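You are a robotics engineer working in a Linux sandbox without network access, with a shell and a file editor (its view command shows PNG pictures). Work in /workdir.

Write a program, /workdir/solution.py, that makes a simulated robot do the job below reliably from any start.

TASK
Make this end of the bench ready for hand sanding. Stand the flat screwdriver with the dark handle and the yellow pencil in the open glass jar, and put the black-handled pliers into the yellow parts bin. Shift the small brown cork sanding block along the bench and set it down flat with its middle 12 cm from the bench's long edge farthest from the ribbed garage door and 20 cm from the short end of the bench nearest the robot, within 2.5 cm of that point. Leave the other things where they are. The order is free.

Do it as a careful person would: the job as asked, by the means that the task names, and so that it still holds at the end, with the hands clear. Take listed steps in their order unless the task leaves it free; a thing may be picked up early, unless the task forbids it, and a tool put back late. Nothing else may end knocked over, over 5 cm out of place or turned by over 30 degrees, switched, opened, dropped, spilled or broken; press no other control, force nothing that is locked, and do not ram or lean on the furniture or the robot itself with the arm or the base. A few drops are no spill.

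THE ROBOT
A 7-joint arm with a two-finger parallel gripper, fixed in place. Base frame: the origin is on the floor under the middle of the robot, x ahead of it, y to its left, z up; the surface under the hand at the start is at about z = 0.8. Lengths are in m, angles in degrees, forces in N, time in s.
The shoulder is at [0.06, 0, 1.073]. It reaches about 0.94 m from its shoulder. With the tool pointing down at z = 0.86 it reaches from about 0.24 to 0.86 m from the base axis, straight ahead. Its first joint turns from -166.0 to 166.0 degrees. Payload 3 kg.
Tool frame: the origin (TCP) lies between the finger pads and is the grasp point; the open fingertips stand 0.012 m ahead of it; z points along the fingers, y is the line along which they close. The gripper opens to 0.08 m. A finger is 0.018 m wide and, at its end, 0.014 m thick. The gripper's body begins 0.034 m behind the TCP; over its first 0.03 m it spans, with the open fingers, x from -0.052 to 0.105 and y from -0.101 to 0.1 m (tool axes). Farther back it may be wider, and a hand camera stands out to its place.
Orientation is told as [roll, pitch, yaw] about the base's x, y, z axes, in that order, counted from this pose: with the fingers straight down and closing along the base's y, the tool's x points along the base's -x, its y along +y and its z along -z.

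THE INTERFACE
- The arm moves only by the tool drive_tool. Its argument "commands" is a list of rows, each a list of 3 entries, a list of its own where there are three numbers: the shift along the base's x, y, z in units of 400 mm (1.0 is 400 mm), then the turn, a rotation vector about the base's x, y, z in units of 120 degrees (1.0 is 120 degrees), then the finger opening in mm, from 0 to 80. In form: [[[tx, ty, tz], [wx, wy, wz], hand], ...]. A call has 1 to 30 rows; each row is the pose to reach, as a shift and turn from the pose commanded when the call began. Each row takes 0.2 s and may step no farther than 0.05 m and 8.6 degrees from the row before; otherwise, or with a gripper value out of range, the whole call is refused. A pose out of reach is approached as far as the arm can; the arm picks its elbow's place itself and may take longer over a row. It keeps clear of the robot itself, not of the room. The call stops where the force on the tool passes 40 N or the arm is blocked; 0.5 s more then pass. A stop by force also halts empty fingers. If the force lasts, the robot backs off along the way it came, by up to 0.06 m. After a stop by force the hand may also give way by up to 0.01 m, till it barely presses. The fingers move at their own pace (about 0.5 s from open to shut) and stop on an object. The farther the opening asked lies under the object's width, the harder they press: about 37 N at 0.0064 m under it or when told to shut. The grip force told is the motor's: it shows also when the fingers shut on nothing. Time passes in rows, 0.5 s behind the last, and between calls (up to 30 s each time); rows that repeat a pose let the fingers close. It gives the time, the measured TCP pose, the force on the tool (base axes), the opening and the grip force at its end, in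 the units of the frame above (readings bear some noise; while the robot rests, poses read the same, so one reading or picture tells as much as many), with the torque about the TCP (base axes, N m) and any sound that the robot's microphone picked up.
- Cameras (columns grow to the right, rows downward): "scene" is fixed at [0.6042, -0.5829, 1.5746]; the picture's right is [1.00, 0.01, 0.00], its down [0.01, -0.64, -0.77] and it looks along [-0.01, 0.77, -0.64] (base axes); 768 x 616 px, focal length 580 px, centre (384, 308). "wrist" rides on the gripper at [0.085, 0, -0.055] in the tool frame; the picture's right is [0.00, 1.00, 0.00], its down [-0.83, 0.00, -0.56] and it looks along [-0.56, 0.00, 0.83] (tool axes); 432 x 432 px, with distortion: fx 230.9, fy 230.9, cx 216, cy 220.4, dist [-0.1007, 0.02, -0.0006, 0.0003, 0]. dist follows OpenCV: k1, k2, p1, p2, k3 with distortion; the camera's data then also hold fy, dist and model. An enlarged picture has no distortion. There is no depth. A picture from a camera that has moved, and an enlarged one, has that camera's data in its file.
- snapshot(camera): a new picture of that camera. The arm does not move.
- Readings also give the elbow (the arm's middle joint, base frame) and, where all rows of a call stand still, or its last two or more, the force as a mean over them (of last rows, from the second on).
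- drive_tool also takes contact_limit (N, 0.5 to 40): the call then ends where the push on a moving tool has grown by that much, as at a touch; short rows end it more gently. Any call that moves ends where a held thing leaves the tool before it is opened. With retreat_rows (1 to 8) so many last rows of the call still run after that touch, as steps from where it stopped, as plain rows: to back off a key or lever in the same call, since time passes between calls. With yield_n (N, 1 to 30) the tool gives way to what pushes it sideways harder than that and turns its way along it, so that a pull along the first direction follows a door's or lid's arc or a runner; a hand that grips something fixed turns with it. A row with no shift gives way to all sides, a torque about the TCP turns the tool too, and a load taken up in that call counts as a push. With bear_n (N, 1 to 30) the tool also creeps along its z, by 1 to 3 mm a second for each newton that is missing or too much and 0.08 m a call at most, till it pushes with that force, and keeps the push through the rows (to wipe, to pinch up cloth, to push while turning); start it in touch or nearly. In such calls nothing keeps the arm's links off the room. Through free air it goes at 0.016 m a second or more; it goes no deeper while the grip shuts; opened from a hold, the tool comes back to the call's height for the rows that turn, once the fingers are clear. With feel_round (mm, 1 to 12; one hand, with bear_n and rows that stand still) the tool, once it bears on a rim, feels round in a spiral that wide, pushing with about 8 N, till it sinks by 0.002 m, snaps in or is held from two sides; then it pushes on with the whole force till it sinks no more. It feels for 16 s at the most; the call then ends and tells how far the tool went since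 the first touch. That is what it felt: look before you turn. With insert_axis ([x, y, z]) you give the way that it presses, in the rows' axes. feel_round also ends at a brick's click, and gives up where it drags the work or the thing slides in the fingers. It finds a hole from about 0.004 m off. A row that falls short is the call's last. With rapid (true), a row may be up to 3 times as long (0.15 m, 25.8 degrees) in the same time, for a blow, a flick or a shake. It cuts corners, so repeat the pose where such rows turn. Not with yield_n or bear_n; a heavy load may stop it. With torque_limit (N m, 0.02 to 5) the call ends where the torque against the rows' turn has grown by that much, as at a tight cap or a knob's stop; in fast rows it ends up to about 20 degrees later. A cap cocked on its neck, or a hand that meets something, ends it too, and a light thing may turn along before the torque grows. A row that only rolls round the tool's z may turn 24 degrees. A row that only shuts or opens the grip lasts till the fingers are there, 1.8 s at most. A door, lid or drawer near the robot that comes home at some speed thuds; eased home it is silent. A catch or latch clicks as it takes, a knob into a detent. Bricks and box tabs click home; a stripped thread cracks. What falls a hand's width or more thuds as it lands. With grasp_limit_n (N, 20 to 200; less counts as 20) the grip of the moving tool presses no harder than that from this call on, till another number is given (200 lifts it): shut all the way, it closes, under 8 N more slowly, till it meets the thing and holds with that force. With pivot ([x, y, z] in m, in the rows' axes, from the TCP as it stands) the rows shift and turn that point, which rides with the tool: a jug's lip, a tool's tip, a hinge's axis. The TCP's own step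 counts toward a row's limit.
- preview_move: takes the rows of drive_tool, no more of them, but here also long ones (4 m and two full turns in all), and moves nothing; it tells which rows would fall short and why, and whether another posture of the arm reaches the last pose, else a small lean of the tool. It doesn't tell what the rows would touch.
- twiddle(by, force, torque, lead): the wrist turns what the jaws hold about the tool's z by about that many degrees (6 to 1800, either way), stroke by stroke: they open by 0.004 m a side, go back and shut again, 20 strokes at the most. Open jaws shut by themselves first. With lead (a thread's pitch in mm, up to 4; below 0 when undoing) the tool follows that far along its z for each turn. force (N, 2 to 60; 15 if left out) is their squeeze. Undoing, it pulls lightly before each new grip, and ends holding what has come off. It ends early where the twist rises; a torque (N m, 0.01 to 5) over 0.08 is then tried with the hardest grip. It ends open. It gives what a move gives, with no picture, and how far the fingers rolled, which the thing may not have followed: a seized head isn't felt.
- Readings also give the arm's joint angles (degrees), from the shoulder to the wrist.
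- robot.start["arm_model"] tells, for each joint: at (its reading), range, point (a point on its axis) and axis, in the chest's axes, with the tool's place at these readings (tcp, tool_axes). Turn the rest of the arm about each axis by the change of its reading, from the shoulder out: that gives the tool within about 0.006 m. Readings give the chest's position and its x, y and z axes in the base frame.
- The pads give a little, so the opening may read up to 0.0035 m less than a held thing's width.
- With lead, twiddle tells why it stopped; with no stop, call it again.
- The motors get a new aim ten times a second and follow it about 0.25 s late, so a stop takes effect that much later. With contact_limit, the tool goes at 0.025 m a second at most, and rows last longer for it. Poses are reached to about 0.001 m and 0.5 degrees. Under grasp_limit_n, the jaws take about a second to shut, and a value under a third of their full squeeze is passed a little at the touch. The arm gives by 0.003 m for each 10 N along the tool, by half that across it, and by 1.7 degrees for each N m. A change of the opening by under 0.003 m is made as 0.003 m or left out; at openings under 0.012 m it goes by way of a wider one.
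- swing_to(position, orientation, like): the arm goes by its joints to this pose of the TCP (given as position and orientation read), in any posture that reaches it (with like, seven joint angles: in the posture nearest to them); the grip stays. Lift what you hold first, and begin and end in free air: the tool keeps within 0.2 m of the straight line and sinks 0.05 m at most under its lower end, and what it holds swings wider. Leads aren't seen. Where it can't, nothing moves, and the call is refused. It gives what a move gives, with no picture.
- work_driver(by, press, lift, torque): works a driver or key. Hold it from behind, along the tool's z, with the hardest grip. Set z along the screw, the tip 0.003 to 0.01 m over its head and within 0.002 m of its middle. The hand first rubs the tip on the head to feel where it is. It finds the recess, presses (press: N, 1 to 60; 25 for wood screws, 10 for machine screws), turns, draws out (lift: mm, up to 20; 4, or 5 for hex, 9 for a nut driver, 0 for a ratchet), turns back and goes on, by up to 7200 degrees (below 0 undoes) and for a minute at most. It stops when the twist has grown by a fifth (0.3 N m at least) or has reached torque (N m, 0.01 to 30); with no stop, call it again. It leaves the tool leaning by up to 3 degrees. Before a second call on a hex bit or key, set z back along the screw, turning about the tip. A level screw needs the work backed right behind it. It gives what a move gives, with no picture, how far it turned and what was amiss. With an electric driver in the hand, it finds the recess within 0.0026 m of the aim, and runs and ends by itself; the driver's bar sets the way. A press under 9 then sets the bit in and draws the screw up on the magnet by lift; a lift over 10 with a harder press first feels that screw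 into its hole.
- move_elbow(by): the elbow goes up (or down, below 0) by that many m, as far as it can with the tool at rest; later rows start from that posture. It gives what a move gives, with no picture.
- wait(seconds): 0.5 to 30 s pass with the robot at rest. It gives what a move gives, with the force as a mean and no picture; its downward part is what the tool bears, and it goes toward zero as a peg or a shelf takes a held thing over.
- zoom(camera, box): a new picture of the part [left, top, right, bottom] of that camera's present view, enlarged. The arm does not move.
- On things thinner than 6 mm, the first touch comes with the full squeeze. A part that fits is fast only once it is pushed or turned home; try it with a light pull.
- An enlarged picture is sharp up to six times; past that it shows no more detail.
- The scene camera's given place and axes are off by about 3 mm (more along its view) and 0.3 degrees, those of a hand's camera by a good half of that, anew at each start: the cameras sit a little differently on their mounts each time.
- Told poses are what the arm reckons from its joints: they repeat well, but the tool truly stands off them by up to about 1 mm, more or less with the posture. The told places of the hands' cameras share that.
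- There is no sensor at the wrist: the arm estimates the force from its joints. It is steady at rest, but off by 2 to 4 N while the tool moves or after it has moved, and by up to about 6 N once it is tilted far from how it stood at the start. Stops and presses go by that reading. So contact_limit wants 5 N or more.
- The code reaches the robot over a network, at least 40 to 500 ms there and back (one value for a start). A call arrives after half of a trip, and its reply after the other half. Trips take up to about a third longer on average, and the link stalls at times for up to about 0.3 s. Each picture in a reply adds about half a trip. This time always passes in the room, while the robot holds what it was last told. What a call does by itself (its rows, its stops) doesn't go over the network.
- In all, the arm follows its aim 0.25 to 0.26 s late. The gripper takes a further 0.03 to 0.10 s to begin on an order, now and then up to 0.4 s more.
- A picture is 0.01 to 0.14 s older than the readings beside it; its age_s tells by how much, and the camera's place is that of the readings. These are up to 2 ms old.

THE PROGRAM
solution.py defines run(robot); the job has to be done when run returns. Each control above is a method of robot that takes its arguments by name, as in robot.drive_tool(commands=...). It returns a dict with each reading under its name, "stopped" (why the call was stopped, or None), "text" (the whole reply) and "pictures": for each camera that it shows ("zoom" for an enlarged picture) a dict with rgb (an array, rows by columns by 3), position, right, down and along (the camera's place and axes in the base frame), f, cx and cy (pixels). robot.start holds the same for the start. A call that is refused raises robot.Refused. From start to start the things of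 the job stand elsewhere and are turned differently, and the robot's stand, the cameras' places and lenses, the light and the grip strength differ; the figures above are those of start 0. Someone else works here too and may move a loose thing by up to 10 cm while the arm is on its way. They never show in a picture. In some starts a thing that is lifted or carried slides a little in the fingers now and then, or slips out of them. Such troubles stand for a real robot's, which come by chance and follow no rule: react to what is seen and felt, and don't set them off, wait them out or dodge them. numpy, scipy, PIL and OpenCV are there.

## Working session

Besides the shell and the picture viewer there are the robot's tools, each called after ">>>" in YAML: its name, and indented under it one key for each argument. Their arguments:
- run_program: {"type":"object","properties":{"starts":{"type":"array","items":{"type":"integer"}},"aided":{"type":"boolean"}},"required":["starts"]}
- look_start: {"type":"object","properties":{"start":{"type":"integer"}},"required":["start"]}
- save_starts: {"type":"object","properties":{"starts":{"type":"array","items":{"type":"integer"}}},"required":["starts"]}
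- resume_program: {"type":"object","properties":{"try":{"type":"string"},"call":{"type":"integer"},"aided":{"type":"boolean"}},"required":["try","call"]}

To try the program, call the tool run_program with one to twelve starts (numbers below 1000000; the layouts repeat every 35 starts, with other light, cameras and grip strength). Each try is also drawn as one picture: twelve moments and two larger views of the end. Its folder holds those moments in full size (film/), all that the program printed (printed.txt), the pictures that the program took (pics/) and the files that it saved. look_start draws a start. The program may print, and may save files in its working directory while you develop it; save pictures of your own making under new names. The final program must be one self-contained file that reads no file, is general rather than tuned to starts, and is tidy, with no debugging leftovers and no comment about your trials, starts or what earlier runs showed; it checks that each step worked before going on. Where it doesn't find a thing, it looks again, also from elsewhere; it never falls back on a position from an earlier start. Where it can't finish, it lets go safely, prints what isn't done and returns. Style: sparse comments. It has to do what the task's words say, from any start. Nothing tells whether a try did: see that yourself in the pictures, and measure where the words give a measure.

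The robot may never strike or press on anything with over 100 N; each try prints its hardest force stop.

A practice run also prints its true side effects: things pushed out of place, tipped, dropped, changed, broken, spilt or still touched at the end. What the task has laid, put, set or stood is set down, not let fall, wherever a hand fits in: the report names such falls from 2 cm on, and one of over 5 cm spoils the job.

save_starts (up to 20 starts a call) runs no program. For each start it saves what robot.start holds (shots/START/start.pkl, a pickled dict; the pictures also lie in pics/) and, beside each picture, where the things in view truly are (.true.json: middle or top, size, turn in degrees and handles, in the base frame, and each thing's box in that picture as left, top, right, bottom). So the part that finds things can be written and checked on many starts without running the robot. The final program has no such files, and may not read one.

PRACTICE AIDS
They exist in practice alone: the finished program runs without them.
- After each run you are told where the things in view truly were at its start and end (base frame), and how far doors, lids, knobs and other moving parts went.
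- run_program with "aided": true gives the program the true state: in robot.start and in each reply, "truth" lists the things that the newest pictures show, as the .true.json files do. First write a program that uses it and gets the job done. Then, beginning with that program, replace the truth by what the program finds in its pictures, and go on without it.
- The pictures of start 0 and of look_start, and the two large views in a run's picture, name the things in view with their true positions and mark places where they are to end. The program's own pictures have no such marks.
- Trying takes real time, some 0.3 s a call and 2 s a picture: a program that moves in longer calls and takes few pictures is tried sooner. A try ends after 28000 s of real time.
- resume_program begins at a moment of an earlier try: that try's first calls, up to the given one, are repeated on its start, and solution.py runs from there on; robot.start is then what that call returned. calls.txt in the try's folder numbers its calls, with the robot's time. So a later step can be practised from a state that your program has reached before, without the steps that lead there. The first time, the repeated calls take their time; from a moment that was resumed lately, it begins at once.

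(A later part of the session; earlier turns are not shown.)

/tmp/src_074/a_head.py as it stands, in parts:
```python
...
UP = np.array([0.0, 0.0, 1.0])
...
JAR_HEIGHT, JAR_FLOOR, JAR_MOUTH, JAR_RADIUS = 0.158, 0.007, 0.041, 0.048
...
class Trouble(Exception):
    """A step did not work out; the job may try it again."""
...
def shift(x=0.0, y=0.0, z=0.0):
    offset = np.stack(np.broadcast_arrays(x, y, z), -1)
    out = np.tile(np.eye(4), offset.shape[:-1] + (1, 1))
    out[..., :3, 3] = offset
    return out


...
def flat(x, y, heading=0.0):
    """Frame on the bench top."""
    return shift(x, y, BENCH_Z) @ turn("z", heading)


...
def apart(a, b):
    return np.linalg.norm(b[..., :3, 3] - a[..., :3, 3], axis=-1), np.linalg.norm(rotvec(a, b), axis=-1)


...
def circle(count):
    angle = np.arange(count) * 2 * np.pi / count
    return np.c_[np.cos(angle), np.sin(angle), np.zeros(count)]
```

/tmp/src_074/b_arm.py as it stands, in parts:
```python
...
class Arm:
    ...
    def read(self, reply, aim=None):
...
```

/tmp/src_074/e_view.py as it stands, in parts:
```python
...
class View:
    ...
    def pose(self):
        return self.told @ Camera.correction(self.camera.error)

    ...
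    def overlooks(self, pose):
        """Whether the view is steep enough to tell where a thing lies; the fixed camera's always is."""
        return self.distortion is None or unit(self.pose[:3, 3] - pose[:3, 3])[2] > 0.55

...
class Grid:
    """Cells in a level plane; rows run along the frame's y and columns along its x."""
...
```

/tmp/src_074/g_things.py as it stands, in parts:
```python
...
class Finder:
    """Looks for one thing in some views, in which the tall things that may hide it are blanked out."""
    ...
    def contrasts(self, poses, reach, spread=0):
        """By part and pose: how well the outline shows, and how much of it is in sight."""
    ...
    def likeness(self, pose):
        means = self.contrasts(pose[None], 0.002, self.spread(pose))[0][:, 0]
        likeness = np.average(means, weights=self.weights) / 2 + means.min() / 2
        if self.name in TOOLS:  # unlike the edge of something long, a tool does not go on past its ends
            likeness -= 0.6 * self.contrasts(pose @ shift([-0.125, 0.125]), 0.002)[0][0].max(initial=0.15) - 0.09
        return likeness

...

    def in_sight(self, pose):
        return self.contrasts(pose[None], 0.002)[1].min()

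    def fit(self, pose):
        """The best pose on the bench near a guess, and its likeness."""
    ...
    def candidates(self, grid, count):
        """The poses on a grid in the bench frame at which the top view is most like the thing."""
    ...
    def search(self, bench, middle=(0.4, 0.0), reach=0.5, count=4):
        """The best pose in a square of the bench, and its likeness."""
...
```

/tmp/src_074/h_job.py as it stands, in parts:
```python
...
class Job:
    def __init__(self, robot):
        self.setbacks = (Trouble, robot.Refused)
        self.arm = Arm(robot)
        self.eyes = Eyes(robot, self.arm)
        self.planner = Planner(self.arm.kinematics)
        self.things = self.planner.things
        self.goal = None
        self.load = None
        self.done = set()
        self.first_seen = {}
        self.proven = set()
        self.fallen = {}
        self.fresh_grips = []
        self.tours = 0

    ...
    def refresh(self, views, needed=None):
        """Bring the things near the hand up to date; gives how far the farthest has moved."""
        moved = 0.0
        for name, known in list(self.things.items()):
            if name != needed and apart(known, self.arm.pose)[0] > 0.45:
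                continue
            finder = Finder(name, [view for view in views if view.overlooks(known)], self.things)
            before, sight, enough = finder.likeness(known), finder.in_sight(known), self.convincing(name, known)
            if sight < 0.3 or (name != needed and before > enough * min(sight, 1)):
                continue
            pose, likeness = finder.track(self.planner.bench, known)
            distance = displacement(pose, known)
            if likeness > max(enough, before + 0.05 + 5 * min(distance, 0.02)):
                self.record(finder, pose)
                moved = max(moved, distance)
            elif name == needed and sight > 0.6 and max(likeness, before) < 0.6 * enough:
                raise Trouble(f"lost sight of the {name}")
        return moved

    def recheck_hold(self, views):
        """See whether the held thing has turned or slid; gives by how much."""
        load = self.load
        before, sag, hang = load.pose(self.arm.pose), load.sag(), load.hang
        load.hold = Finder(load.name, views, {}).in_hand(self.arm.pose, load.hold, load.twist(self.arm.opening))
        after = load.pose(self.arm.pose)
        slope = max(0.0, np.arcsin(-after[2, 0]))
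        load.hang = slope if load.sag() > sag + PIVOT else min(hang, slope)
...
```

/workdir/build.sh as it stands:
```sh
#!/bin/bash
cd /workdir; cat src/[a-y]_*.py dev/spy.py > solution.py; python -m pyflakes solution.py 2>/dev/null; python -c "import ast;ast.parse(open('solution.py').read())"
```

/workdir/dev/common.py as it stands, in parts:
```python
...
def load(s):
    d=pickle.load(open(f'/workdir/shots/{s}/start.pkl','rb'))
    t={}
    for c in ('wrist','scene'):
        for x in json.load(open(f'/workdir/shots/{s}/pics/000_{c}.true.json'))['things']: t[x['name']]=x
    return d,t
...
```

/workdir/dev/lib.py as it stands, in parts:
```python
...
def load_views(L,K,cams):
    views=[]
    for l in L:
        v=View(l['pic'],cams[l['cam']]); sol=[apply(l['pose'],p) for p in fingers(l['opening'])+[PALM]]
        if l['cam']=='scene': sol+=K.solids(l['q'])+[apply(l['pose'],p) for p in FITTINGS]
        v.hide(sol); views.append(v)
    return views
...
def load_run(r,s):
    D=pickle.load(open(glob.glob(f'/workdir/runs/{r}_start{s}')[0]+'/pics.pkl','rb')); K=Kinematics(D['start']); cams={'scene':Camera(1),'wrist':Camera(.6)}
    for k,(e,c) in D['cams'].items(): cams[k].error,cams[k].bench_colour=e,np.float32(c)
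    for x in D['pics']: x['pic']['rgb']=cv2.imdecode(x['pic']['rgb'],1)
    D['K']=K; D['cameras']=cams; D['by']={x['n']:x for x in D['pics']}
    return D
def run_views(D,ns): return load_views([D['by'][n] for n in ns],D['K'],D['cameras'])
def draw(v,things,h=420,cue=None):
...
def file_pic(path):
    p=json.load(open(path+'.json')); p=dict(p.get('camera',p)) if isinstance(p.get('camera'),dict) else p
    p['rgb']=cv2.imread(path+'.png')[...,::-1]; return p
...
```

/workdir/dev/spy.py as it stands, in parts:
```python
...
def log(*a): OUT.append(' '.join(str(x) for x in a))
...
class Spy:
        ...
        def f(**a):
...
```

```bash
cd /workdir; grep -n -E "jar|PRINT|==" runs/075_start231/log.txt | head -40; cat runs/074_start231/pics/039_wrist.json; echo; cat runs/074_start231/pics/040_zoom.json; echo; cd dev; cat > p231.py <<'E'
from lib import *
d='/workdir/runs/074_start231/pics/'
D=load_run('075',231); cams=D['cameras']
jar=flat(.8,.182,0)
ims=[]
for n in (33,39):
    V=[View(file_pic(d+f'{n:03d}_wrist'),cams['wrist']),View(file_pic(d+f'{n+1:03d}_zoom'),cams['scene'])]
    ims.append(np.hstack([draw(V[0],{'jar':jar},h=400),draw(V[0],{'jar':jar},h=400,cue='gold'),draw(V[0],{'jar':jar},h=400,cue='glass'),draw(V[1],{'jar':jar},h=400)]))
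    for v in V:
        print(n,v.overlooks(jar),np.round(Finder('jar',[v],{}).contrasts(jar[None],.002),2).ravel())
cv2.imwrite('/workdir/v.png',np.vstack(ims)[...,::-1])
E
python p231.py
```

```text
1:== survey cpu 0
9:   see jar [0.8   0.182 0.8  ] 90 err [-0. -0.] [0.39]
14:== take pencil cpu 17
29:== put_in cpu 20
31:   see jar [0.8   0.181 0.8  ] 90 err [-0. -1.] [0.34]
39:   see jar [0.801 0.183 0.8  ] 90 err [1. 1.] [0.16]
45:== confirm pencil cpu 21
46:   see pencil in jar [0.799 0.171 0.879] -98 err [ -1. -11.] [0.71]
48:== take pliers cpu 21
63:== put_in cpu 24
80:== confirm pliers cpu 26
83:== take screwdriver cpu 26
95:== put_in cpu 30
97:   see jar [0.8   0.182 0.8  ] 90 err [ 0. -0.] [0.25]
105:   see jar [0.8   0.183 0.8  ] 90 err [-0.  1.] [0.3]
111:== confirm screwdriver cpu 31
112:   see screwdriver in jar [0.8   0.173 0.911] -90 err [ 1. -8.] [0.45]
114:== take block cpu 31
127:== lay cpu 32
{"position": [0.7996, 0.1169, 1.103], "right": [-1.0, -0.0004, 0.0002], "down": [0.0, 0.3229, 0.9464], "along": [-0.0005, 0.9464, -0.3229], "f": 230.9, "cx": 216.0, "cy": 220.4, "fy": 230.9, "dist": [-0.1007, 0.02, -0.0006, 0.0003, 0], "model": "radial", "age_s": 0.124}
{"position": [1.1087, 0.0284, 1.8267], "right": [-0.0591, 0.9983, 0.0], "down": [0.8688, 0.0515, -0.4925], "along": [-0.4916, -0.0291, -0.8703], "f": 1290.6, "cx": 64.0, "cy": 39.2, "age_s": 0.117}Traceback (most recent call last):
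  File "/workdir/dev/p231.py", line 7, in <module>
    V=[View(file_pic(d+f'{n:03d}_wrist'),cams['wrist']),View(file_pic(d+f'{n+1:03d}_zoom'),cams['scene'])]
            ~~~~~~~~^^^^^^^^^^^^^^^^^^^^
  File "/workdir/dev/lib.py", line 66, in file_pic
    p=json.load(open(path+'.json')); p=dict(p.get('camera',p)) if isinstance(p.get('camera'),dict) else p
                ~~~~^^^^^^^^^^^^^^
FileNotFoundError: [Errno 2] No such file or directory: '/workdir/runs/074_start231/pics/033_wrist.json'
```

View /workdir/v.png

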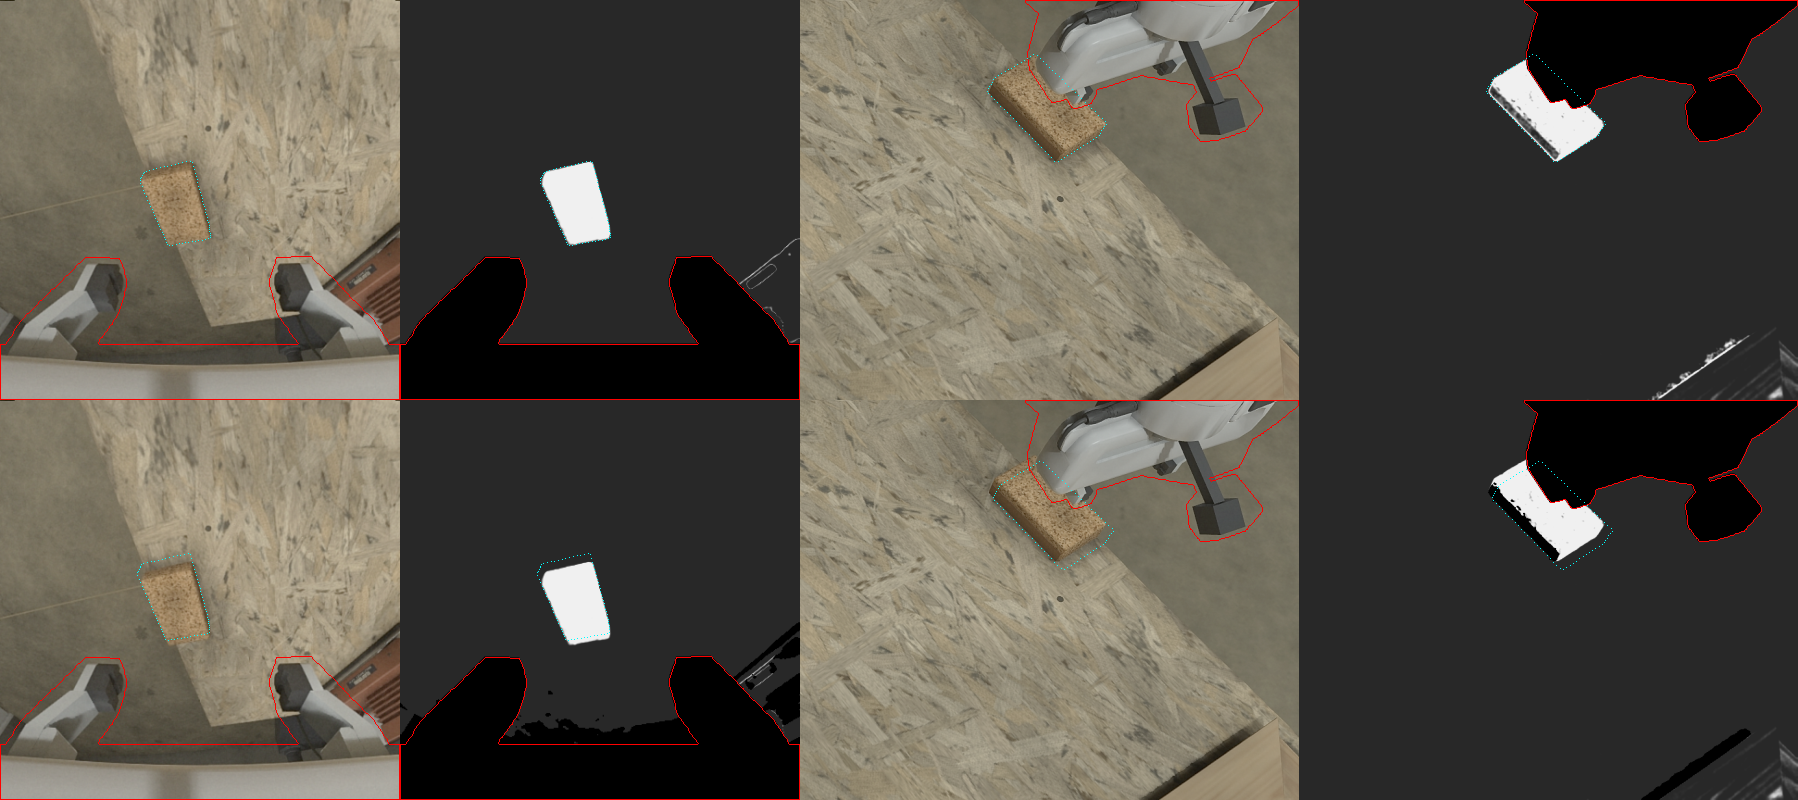

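```bash
cd /workdir; ls runs/074_start231/pics | grep png | head -40 | tr '\n' ' '; sed -n 28,46p runs/075_start231/log.txt | cut -c1-170; cd dev; cat > p231.py <<'E'
from lib import *
d='/workdir/runs/074_start231/pics/'
D=load_run('075',231); cams=D['cameras']
jar=flat(.8,.182,0)
ims=[]
def row(V):
    ims.append(np.hstack([draw(V[0],{'jar':jar},h=360),draw(V[0],{},h=360,cue='glass'),draw(V[1],{'jar':jar},h=360),draw(V[1],{},h=360,cue='glass')]))
    for v in V: print(v.overlooks(jar),np.round(Finder('jar',[v],{}).contrasts(jar[None],.002),2).ravel())
for n in (39,):
    row([View(file_pic(d+f'{n:03d}_wrist'),cams['wrist']),View(file_pic(d+f'{n+1:03d}_zoom'),cams['scene'])])
P=[x['n'] for x in D['pics'] if x['held'] and x['held'][0]=='pencil']; print(P)
for k in (2,4): row(run_views(D,P[k:k+2]))
cv2.imwrite('/workdir/v.png',np.vstack(ims)[...,::-1])
E
python p231.py
```

```text
000_scene.png 000_wrist.png 001_scene.png 002_wrist.png 004_wrist.png 005_zoom.png 008_wrist.png 009_zoom.png 011_wrist.png 012_zoom.png 015_wrist.png 016_zoom.png 020_wrist.png 021_zoom.png 024_wrist.png 025_zoom.png 030_wrist.png 031_zoom.png 036_wrist.png 037_zoom.png 039_wrist.png 040_zoom.png 048_wrist.png 049_zoom.png 054_wrist.png 055_zoom.png 064_wrist.png 065_zoom.png 068_wrist.png 069_zoom.png 071_wrist.png 072_zoom.png 075_wrist.png 076_zoom.png 078_wrist.png 079_zoom.png 083_wrist.png 084_zoom.png 086_wrist.png 087_zoom.png    hold pencil [45. -0. 43.] 32 -> [45. -0. 43.] 32
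== put_in cpu 20
32 drive 71.5 [0.8, 0.218, 1.111] q [-19, 48, 48, 62, 3, 71, -76] F -0.9 op 0.0065 pencil t159 inhand [44.  1. 42.]  
   see jar [0.8   0.181 0.8  ] 90 err [-0. -1.] [0.34]
   hold pencil [45. -0. 43.] 32 -> [45. -0. 43.] 32
35 drive 74.3 [0.799, 0.217, 1.078] q [-20, 48, 47, 66, 3, 67, -78] F 3.1 op 0.0065 pencil t159 inhand [44.  1. 43.]  
36 drive 80.3 [0.8, 0.206, 1.03] q [-22, 50, 46, 71, 3, 62, -81] F -1.3 op 0.0065 pencil t159 inhand [44.  1. 42.] stopped in row 27: the force on the tool changed by as 
37 drive 81.8 [0.8, 0.206, 1.03] q [-22, 50, 46, 71, 3, 62, -81] F -1.5 op 0.0065 pencil t159 inhand [45.  1. 43.]  
38 drive 88.4 [0.801, 0.194, 0.972] q [-22, 53, 45, 74, 3, 57, -84] F -0.5 op 0.0065 pencil t160 inhand [44.  1. 42.]  
39 drive 91.8 [0.801, 0.195, 0.946] q [-22, 55, 45, 75, 2, 55, -85] F -0.3 op 0.0065 pencil t160 inhand [44.  1. 42.]  
   put pencil: cost 0 left 0.001
   see jar [0.801 0.183 0.8  ] 90 err [1. 1.] [0.16]
   hold pencil [45. -0. 43.] 32 -> [45. -0. 43.] 32
   MOVED pencil [0.8, 0.185, 0.885] [0.8, 0.182, 0.864] 2.0 3.0 tilt 145
42 drive 94.2 [0.801, 0.195, 0.946] q [-22, 55, 45, 75, 2, 55, -86] F -0.8 op 0.0146   
43 drive 96.2 [0.8, 0.195, 0.965] q [-22, 54, 45, 74, 3, 57, -85] F -2.3 op 0.0146   
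44 drive 97.2 [0.8, 0.195, 1.001] q [-22, 51, 46, 73, 3, 60, -84] F 1.5 op 0.0146   
== confirm pencil cpu 21
   see pencil in jar [0.799 0.171 0.879] -98 err [ -1. -11.] [0.71]
True [0.26 0.15 0.33 0.17]
True [0.21 0.28 1.19 1.19]
[30, 31, 33, 34, 40, 41]
True [0.25 0.14 0.33 0.17]
True [0.3  0.32 0.12 0.53]
True [0.04 0.35 0.45 0.83]
True [-0.07  0.37  0.22  0.25]
```

View /workdir/v.png

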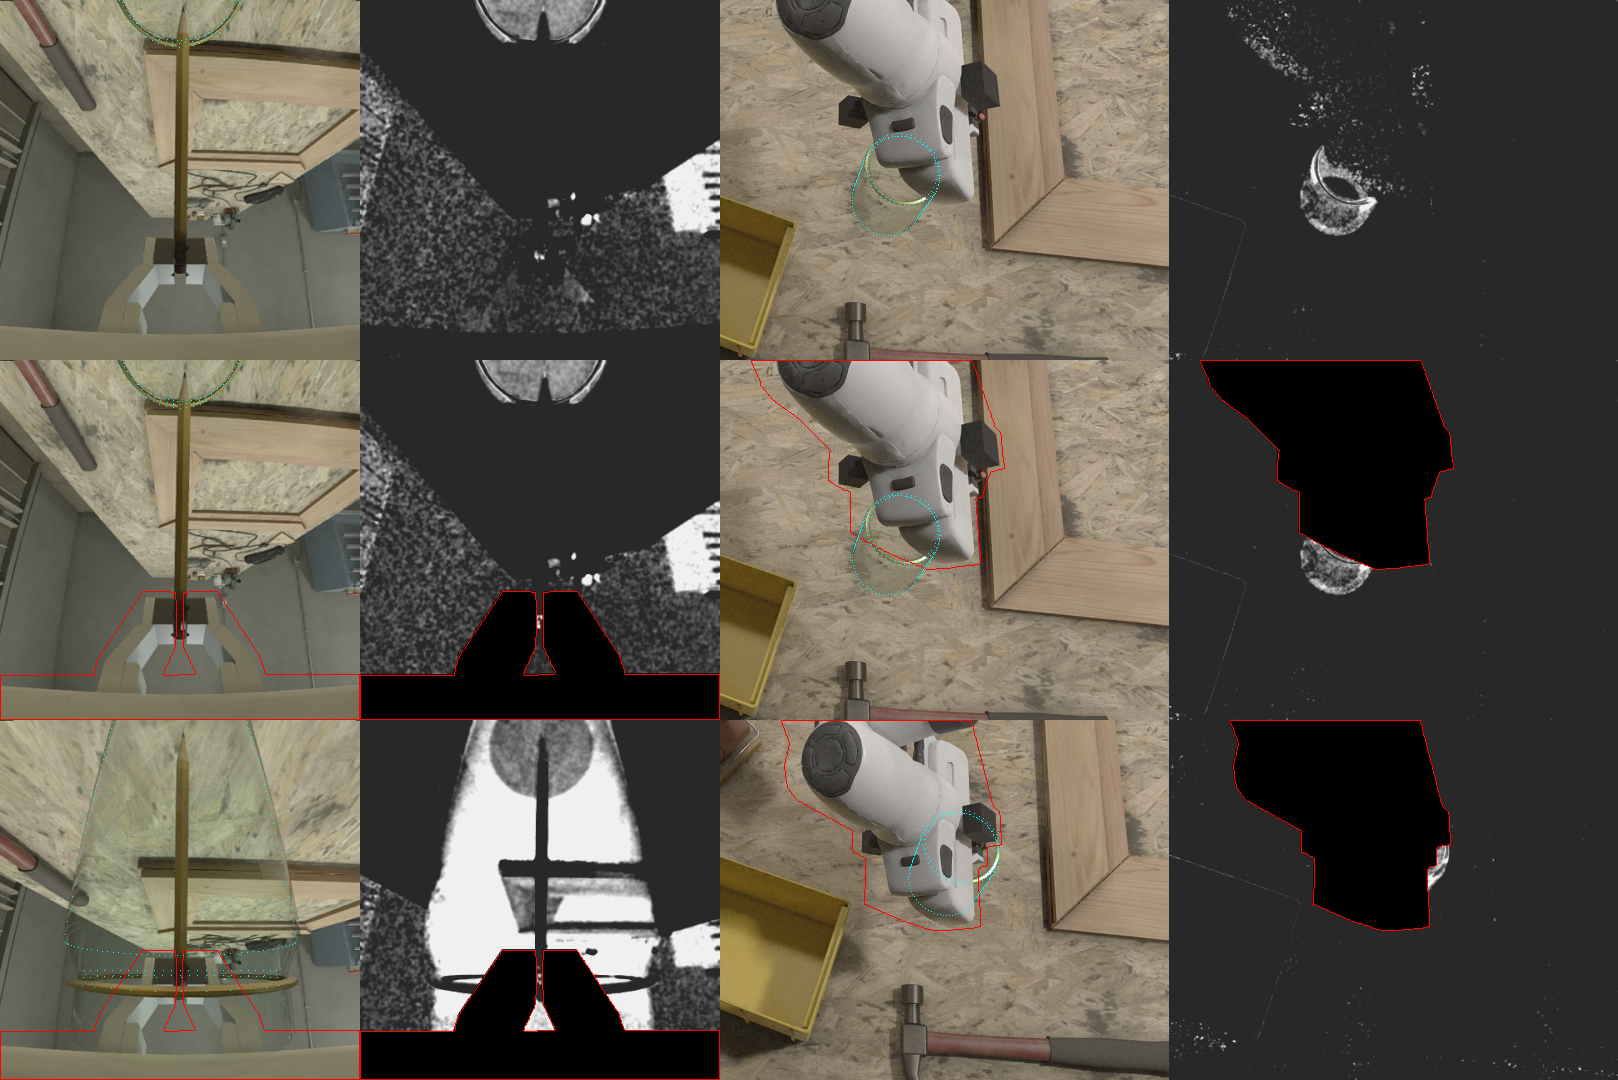

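```bash
cd /workdir; grep -h -o "lost sight of the [a-z]*" runs/*/printed.txt | sort | uniq -c; grep -l "lost sight" runs/*/printed.txt | tr '\n' ' '; cd dev; cat > jarlow.py <<'E'
import sys
from lib import *
part=int(sys.argv[1])
if part==0:
    d='/workdir/runs/074_start231/pics/'; cams=load_run('075',231)['cameras']; jar=flat(.8,.182,0)
    v=View(file_pic(d+'048_wrist'),cams['wrist']); F=Finder('jar',[v],{}); print('failed try',v.pose[:3,3].round(3),np.round(F.contrasts(jar[None],.002),2).ravel(),F.likeness(jar),F.fit(jar)[1])
dirs=[d for d in sorted(glob.glob('/workdir/runs/0[1-9]*_start*')) if os.path.exists(d+'/pics.pkl')]
seen={}
for d in dirs:
    s=int(d.split('start')[1]); r=d.split('/')[-1][:3]
    if int(r)>=23 and 'FAKE' not in open(d+'/log.txt').read(): seen.setdefault(s,[]).append(r)
out=[]
for s in sorted(seen,reverse=True)[part::2]:
  for r in seen[s][::-1][:2]:
    try: D=load_run(r,s)
    except Exception as e: continue
    P=D['pics']
    for a,b in zip(P,P[1:]):
        if a['cam']!='wrist' or b['cam']!='scene' or b['n']!=a['n']+1 or not a['held'] or a['held'][0] not in('pencil','screwdriver') or 'jar' not in a['things']: continue
        jar=a['things']['jar']
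        if np.linalg.norm((a['pose']-jar)[:2,3])>.09: continue
        V=load_views([a,b],D['K'],D['cameras']); rel=V[0].pose[:3,3]-jar[:3,3]-JAR_HEIGHT*UP
        F=Finder('jar',[v for v in V if v.overlooks(jar)],a['things']); G=Finder('jar',V[1:],a['things'])
        out.append((s,int(r),a['held'][0]=='pencil',a['pose'][2,3],np.hypot(*rel[:2]),rel[2],V[0].overlooks(jar),F.in_sight(jar),max(F.likeness(jar),F.fit(jar)[1]),G.in_sight(jar),max(G.likeness(jar),G.fit(jar)[1])))
pickle.dump(out,open(f'/tmp/jarlow{part}.pkl','wb'))
E
(OMP_NUM_THREADS=1 timeout 570 python jarlow.py 0 &  OMP_NUM_THREADS=1 timeout 570 python jarlow.py 1; wait); python - <<'E'
import pickle,numpy as np
np.set_printoptions(precision=2,suppress=True,linewidth=150)
A=np.array(sum((pickle.load(open(f'/tmp/jarlow{p}.pkl','rb')) for p in (0,1)),[]),float); print(len(A))
print('s r pencil z camdist camz overlooks sight like | scene sight like')
print(A[np.argsort(A[:,8])][:40])
el=A[:,5]/np.hypot(A[:,4],A[:,5])
for lo,hi in((-1,0),(0,.2),(.2,.4),(.4,.55),(.55,.7),(.7,1.01)):
    m=(el>=lo)&(el<hi)&(A[:,7]>.6)
    if m.any(): print(lo,hi,m.sum(),np.percentile(A[m,8],[0,5,25,50]))
E
```

```text
      3 lost sight of the block
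      8 lost sight of the jar
      5 lost sight of the pliers
runs/036_start150/printed.txt runs/038_start159/printed.txt runs/074_start231/printed.txt failed try [0.8   0.093 0.939] [0.09 0.33 0.9  0.99] 0.14696687655608345 0.1383219870461998
285
s r pencil z camdist camz overlooks sight like | scene sight like
[[114.    27.     0.     0.98   0.06  -0.02   1.     0.45  -0.14   0.     0.  ]
 [135.    42.     1.     1.11   0.06   0.12   1.     0.     0.     0.     0.  ]
 [113.    23.     0.     1.16   0.06   0.3    1.     0.11   0.04   0.     0.  ]
 [113.    26.     0.     1.16   0.04   0.31   1.     0.31   0.05   0.     0.13]
 [114.    23.     0.     0.98   0.06  -0.02   1.     0.45   0.06   0.     0.  ]
 [219.    73.     0.     0.98   0.06  -0.02   1.     0.86   0.1    0.     0.12]
 [114.    23.     0.     1.16   0.06   0.16   1.     0.     0.15   0.     0.15]
 [115.    27.     0.     1.16   0.13   0.13   1.     0.     0.15   0.     0.15]
 [115.    26.     0.     1.16   0.1    0.13   1.     0.     0.15   0.     0.15]
 [231.    75.     1.     0.95   0.09  -0.02   1.     0.67   0.16   0.22   0.15]
 [114.    27.     0.     1.16   0.05   0.16   1.     0.     0.17   0.     0.17]
 [127.    28.     0.     0.98   0.07  -0.02   1.     0.49   0.2    0.     0.  ]
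 [154.    34.     1.     1.18   0.1    0.22   1.     1.33   0.21   1.12   0.22]
 [117.    29.     1.     0.95   0.09  -0.02   1.     0.45   0.21   0.     0.1 ]
 [123.    28.     0.     1.16   0.13   0.13   1.     0.52   0.22   0.52   0.22]
 [154.    34.     0.     0.99   0.07  -0.01   1.     0.9    0.22   0.     0.16]
 [146.    45.     0.     1.16   0.08   0.3    1.     1.47   0.22   1.15   0.29]
 [219.    73.     1.     0.94   0.08  -0.     1.     0.52   0.23   0.3    0.34]
 [108.    23.     0.     1.16   0.1    0.14   1.     0.58   0.24   0.58   0.24]
 [108.    26.     0.     1.16   0.1    0.14   1.     0.58   0.24   0.58   0.24]
 [219.    72.     0.     1.16   0.13   0.13   1.     0.95   0.24   0.95   0.24]
 [231.    75.     0.     1.16   0.06   0.18   1.     0.35   0.25   0.35   0.25]
 [137.    42.     0.     0.99   0.07   0.01   1.     1.02   0.26   0.     0.13]
 [146.    42.     0.     1.16   0.06   0.3    1.     1.3    0.26   1.13   0.29]
 [198.    69.     0.     1.16   0.05   0.16   1.     1.13   0.27   1.13   0.27]
 [198.    69.     0.     1.16   0.05   0.16   1.     1.13   0.28   1.13   0.28]
 [127.    28.     0.     1.16   0.05   0.16   1.     0.5    0.28   0.5    0.28]
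 [219.    73.     0.     1.16   0.05   0.15   1.     0.99   0.28   0.99   0.28]
 [116.    28.     0.     1.16   0.05   0.16   1.     1.12   0.29   1.12   0.29]
 [219.    72.     1.     0.94   0.09  -0.01   1.     0.6    0.29   0.35   0.33]
 [179.    56.     0.     1.16   0.08   0.3    1.     1.46   0.29   1.16   0.36]
 [219.    72.     0.     0.98   0.11  -0.04   1.     1.01   0.29   0.4    0.37]
 [116.    29.     0.     1.16   0.05   0.15   1.     1.12   0.29   1.12   0.29]
 [151.    34.     0.     1.15   0.05   0.15   1.     0.97   0.3    0.97   0.3 ]
 [179.    55.     0.     1.16   0.08   0.3    1.     1.47   0.3    1.15   0.38]
 [172.    34.     0.     1.16   0.13   0.13   1.     0.8    0.3    0.8    0.3 ]
 [137.    42.     1.     0.95   0.09  -0.03   1.     0.6    0.3    0.     0.11]
 [114.    27.     1.     0.94   0.08  -0.01   1.     0.22   0.3    0.     0.15]
 [170.    36.     0.     1.16   0.06   0.3    1.     1.53   0.3    1.2    0.39]
 [113.    23.     0.     0.98   0.06   0.13   1.     0.17   0.31   0.     0.  ]]
-1 0 73 [0.1  0.29 0.41 0.46]
0 0.2 15 [0.26 0.32 0.4  0.43]
0.2 0.4 1 [0.33 0.33 0.33 0.33]
0.7 1.01 139 [0.21 0.29 0.36 0.44]
```

```bash
cd /workdir; python - <<'E'
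p='src/h_job.py'; s=open(p).read()
old="""            elif name == needed and sight > 0.6 and max(likeness, before) < 0.6 * enough:
                raise Trouble(f"lost sight of the {name}")
        return moved
"""
new="""            elif name == needed and sight > 0.6 and max(likeness, before) < 0.6 * enough:
                if finder.best_part(known) < enough:
                    self.miss(name)
        return moved

    def miss(self, name):
        \"\"\"Call for a search, unless searches keep finding the thing at this very spot.\"\"\"
        self.misses.append(self.things[name])
        if (apart(self.things[name], np.array(self.misses))[0] < 0.01).sum() < 3:
            raise Trouble(f"lost sight of the {name}")
"""
assert old in s; s=s.replace(old,new)
s=s.replace("""        self.fresh_grips = []
""","""        self.misses = []
        self.fresh_grips = []
""")
open(p,'w').write(s)
p='src/g_things.py'; s=open(p).read()
old="""    def in_sight(self, pose):
"""
new="""    def best_part(self, pose):
        return self.contrasts(pose[None], 0.002)[0].max()

"""+old
assert s.count(old)==1; s=s.replace(old,new); open(p,'w').write(s)
E
grep -n -A6 "^def apart" src/*.py; cd dev; cat > jarlow2.py <<'E'
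from lib import *
for r,s in (('027',114),('023',114),('073',219),('075',231),('026',113),('028',127),('029',117),('034',154)):
    D=load_run(r,s); P=D['pics']
    for a,b in zip(P,P[1:]):
        if a['cam']!='wrist' or b['cam']!='scene' or b['n']!=a['n']+1 or not a['held'] or a['held'][0] not in('pencil','screwdriver') or 'jar' not in a['things']: continue
        jar=a['things']['jar']
        if np.linalg.norm((a['pose']-jar)[:2,3])>.09 or a['pose'][2,3]>1.05: continue
        V=load_views([a,b],D['K'],D['cameras']); F=Finder('jar',[v for v in V if v.overlooks(jar)],a['things'])
        print(r,s,a['held'][0],'sight %.2f like %.2f best %.2f'%(F.in_sight(jar),F.likeness(jar),F.best_part(jar)),'| wrong places',np.round([F.best_part(shift(*(.06*c))@jar) for c in circle(6)],2))
E
python jarlow2.py
```

```text
src/a_head.py:80:def apart(a, b):
src/a_head.py-81-    return np.linalg.norm(b[..., :3, 3] - a[..., :3, 3], axis=-1), np.linalg.norm(rotvec(a, b), axis=-1)
src/a_head.py-82-
src/a_head.py-83-
src/a_head.py-84-def blend(a, b, t):
src/a_head.py-85-    return frame(Rotation.from_rotvec(t * rotvec(a, b)).as_matrix() @ a[:3, :3], (1 - t) * a[:3, 3] + t * b[:3, 3])
src/a_head.py-86-
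027 114 pencil sight 0.22 like 0.28 best 0.44 | wrong places [-0.    0.04  0.11  0.11 -0.04  0.14]
027 114 screwdriver sight 0.45 like -0.15 best 0.03 | wrong places [ 0.09  0.04  0.01  0.01  0.04 -0.05]
023 114 pencil sight 0.20 like 0.34 best 0.43 | wrong places [0.01 0.05 0.13 0.11 0.02 0.11]
023 114 screwdriver sight 0.45 like 0.06 best 0.07 | wrong places [ 0.01  0.07  0.02  0.02 -0.01 -0.04]
073 219 pencil sight 0.52 like 0.23 best 0.39 | wrong places [-0.    0.06  0.01  0.04  0.09  0.01]
073 219 screwdriver sight 0.86 like 0.04 best 0.29 | wrong places [ 0.27  0.02  0.01  0.02 -0.    0.04]
075 231 pencil sight 0.67 like 0.10 best 0.40 | wrong places [0.02 0.12 0.08 0.01 0.2  0.05]
075 231 screwdriver sight 0.58 like 0.31 best 0.58 | wrong places [0.02 0.   0.02 0.07 0.03 0.01]
026 113 pencil sight 0.47 like 0.42 best 0.65 | wrong places [0.31 0.18 0.1  0.17 0.34 0.22]
026 113 screwdriver sight 0.37 like 0.32 best 0.63 | wrong places [-0.    0.01  0.   -0.01  0.01 -0.  ]
028 127 pencil sight 0.77 like 0.42 best 0.50 | wrong places [0.02 0.03 0.04 0.14 0.15 0.  ]
028 127 screwdriver sight 0.49 like 0.16 best 0.26 | wrong places [0.02 0.   0.02 0.13 0.08 0.1 ]
029 117 pencil sight 0.45 like 0.19 best 0.36 | wrong places [-0.05  0.01  0.08 -0.06  0.04  0.02]
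029 117 screwdriver sight 1.57 like 0.52 best 0.53 | wrong places [0.06 0.   0.09 0.06 0.11 0.05]
034 154 screwdriver sight 0.90 like 0.20 best 0.52 | wrong places [0.21 0.03 0.14 0.06 0.12 0.11]
034 154 pencil sight 0.74 like 0.50 best 0.53 | wrong places [0.04 0.05 0.11 0.06 0.09 0.12]
```

```bash
cd /workdir/dev; cat > jarlow3.py <<'E'
import sys
from lib import *
part=int(sys.argv[1])
dirs=[d for d in sorted(glob.glob('/workdir/runs/0[1-9]*_start*')) if os.path.exists(d+'/pics.pkl')]
seen={}
for d in dirs:
    s=int(d.split('start')[1]); r=d.split('/')[-1][:3]
    if int(r)>=23 and 'FAKE' not in open(d+'/log.txt').read(): seen.setdefault(s,[]).append(r)
for s in sorted(seen,reverse=True)[part::2]:
  for r in seen[s][::-1][:2]:
    try: D=load_run(r,s)
    except Exception as e: continue
    P=D['pics']
    for a,b in zip(P,P[1:]):
        if a['cam']!='wrist' or b['cam']!='scene' or b['n']!=a['n']+1 or not a['held'] or a['held'][0] not in('pencil','screwdriver') or 'jar' not in a['things']: continue
        jar=a['things']['jar']
        if np.linalg.norm((a['pose']-jar)[:2,3])>.09: continue
        V=load_views([a,b],D['K'],D['cameras']); F=Finder('jar',[v for v in V if v.overlooks(jar)],a['things'])
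        before=F.likeness(jar)
        if before>.29 or F.in_sight(jar)<.3: continue
        p,l=F.search(D['bench'],(np.linalg.inv(D['bench'])@jar)[:2,3],.22,2)
        grid=Grid(D['bench'],*np.add.outer((np.linalg.inv(D['bench'])@jar)[:2,3],(-.22,.22)),.002)
        fs=[F.fit(g) for g in F.candidates(grid,6)]; fs=[f for f in fs if .02<apart(f[0],jar)[0]<.16]; f=max(fs,key=lambda f:f[1],default=(jar,0))
        print(r,s,a['held'][0],'z %.2f sight %.2f before %.2f need %.2f false %.2f at %.3f'%(a['pose'][2,3],F.in_sight(jar),before,max(.17,before+.15),f[1],apart(f[0],jar)[0]),'!!' if f[1]>max(.17,before+.15)-.05 else '',flush=True)
E
(OMP_NUM_THREADS=1 timeout 570 python jarlow3.py 0 &  OMP_NUM_THREADS=1 timeout 570 python jarlow3.py 1; wait) | sort
```

```text
023 104 screwdriver z 1.16 sight 0.37 before 0.27 need 0.42 false 0.06 at 0.058 
023 108 screwdriver z 1.16 sight 0.58 before 0.15 need 0.30 false 0.04 at 0.061 
023 109 screwdriver z 1.16 sight 0.80 before 0.26 need 0.41 false 0.02 at 0.034 
023 114 screwdriver z 0.98 sight 0.45 before 0.06 need 0.21 false -0.09 at 0.079 
026 108 screwdriver z 1.16 sight 0.58 before 0.18 need 0.33 false 0.05 at 0.070 
026 113 screwdriver z 1.16 sight 0.31 before 0.05 need 0.20 false 0.01 at 0.093 
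026 115 screwdriver z 0.98 sight 0.58 before 0.19 need 0.34 false 0.15 at 0.096 
027 105 screwdriver z 0.99 sight 1.25 before 0.05 need 0.20 false 0.04 at 0.077 
027 114 screwdriver z 0.98 sight 0.45 before -0.15 need 0.17 false -0.14 at 0.133 
028 116 screwdriver z 1.16 sight 1.12 before 0.25 need 0.40 false 0.05 at 0.088 
028 123 screwdriver z 1.16 sight 0.52 before 0.22 need 0.37 false 0.12 at 0.028 
028 127 screwdriver z 0.98 sight 0.49 before 0.16 need 0.31 false 0.03 at 0.052 
028 127 screwdriver z 1.16 sight 0.50 before 0.27 need 0.42 false 0.03 at 0.083 
029 116 screwdriver z 1.16 sight 1.12 before 0.25 need 0.40 false 0.07 at 0.088 
029 117 pencil z 0.95 sight 0.45 before 0.19 need 0.34 false 0.04 at 0.077 
032 137 screwdriver z 0.99 sight 1.34 before 0.10 need 0.25 false 0.08 at 0.087 
034 154 pencil z 1.18 sight 1.33 before 0.21 need 0.36 false 0.05 at 0.062 
034 154 screwdriver z 0.99 sight 0.90 before 0.20 need 0.35 false 0.06 at 0.040 
034 154 screwdriver z 1.16 sight 1.18 before 0.29 need 0.44 false 0.07 at 0.059 
034 172 screwdriver z 1.16 sight 0.80 before 0.23 need 0.38 false 0.07 at 0.072 
042 137 pencil z 0.95 sight 0.60 before 0.28 need 0.43 false 0.08 at 0.051 
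042 137 screwdriver z 0.99 sight 1.02 before 0.12 need 0.27 false 0.04 at 0.091 
042 146 screwdriver z 1.16 sight 1.30 before 0.26 need 0.41 false 0.02 at 0.061 
045 146 screwdriver z 1.16 sight 1.47 before 0.19 need 0.34 false 0.02 at 0.062 
056 179 screwdriver z 1.16 sight 1.46 before 0.29 need 0.44 false 0.04 at 0.062 
069 198 screwdriver z 1.16 sight 1.13 before 0.27 need 0.42 false 0.06 at 0.087 
069 198 screwdriver z 1.16 sight 1.13 before 0.28 need 0.43 false 0.07 at 0.086 
072 219 pencil z 0.94 sight 0.60 before 0.29 need 0.44 false 0.09 at 0.051 
072 219 screwdriver z 0.98 sight 1.01 before 0.26 need 0.41 false 0.07 at 0.094 
072 219 screwdriver z 1.16 sight 0.95 before 0.20 need 0.35 false 0.06 at 0.089 
073 219 pencil z 0.94 sight 0.52 before 0.23 need 0.38 false 0.08 at 0.087 
073 219 pencil z 1.11 sight 1.31 before 0.26 need 0.41 false 0.04 at 0.043 
073 219 screwdriver z 0.98 sight 0.86 before 0.04 need 0.19 false 0.16 at 0.066 !!
073 219 screwdriver z 1.16 sight 0.99 before 0.28 need 0.43 false 0.05 at 0.042 
075 229 screwdriver z 1.16 sight 1.07 before 0.28 need 0.43 false 0.06 at 0.062 
075 231 pencil z 0.95 sight 0.67 before 0.10 need 0.25 false 0.14 at 0.025 
075 231 screwdriver z 1.16 sight 0.35 before 0.25 need 0.40 false 0.02 at 0.067 
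```

```bash
cd /workdir; ./build.sh; cat dev/sum.py | head -40
```

```text
import sys,glob,re
for pat in sys.argv[1:]:
  for d in sorted(glob.glob(f'/workdir/runs/{pat}*'),key=lambda d:int(d.split('start')[1])):
    try: L=open(d+'/log.txt').read().split('\n')
    except Exception: print(d,'no log'); continue
    o=[]; step=''; n=0
    for l in L:
        m=re.match(r'(\d+) ',l)
        if m: n=m[1]
        if l.startswith('=='):
            w=l.split(); step=w[1]; o.append({'take':'T','put_in':'P','lay':'L','confirm':'C','survey':'SURVEY','put_aside':'ASIDE'}.get(w[1],w[1])+(':'+w[2][:3] if w[1]=='take' else ':'+w[2] if w[1]=='LANDED' else ''))
        elif l.startswith('PRINT') or 'Error' in l: o.append(f'\n    !!{n} '+l[:150]+'\n   ')
        elif 'put ' in l[:8]: o.append('(g%s l%s)'%tuple(f'{float(x)*1000:.0f}' if 'inf' not in x else x for x in l.split()[3::2]))
        elif 'MOVED' in l:
            a,b=[eval(x) for x in re.findall(r'\[.*?\]',l)]; dist=sum((x-y)**2 for x,y in zip(a[:2],b[:2]))**.5
            name=l.split('MOVED ')[1].split(' [')[0]
            if dist>.03 or (name not in('pencil','pliers','flat screwdriver') ) or step=='take': o.append(f'<{n} {name[:12]} {dist*1000:.0f}>')
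            elif name=='pliers' and step=='put_in': o.append(f'[drop {1000*(a[2]-b[2]):.0f} t{l.split()[-1]}]')
        elif 'hold' in l[:9]:
            a,b=l.split('->'); a=a[a.index('['):]
            if a.strip()!=b.strip(): o.append(f'{{{n} {a}->{b}}}'.replace('.','').replace('  ',' '))
        elif 'in jar' in l or 'dark share' in l: o.append(l.split()[-1].strip('[]'))
        elif m and ('left the' in l or 'thud' in l or 'blocked' in l or 'passed' in l): o.append(f'\n    ##{n} '+l[l.index(' op '):][:170]+'\n   ')
    print(d.split('/')[-1],' '.join(o),L[-1].split(']')[-1])
```

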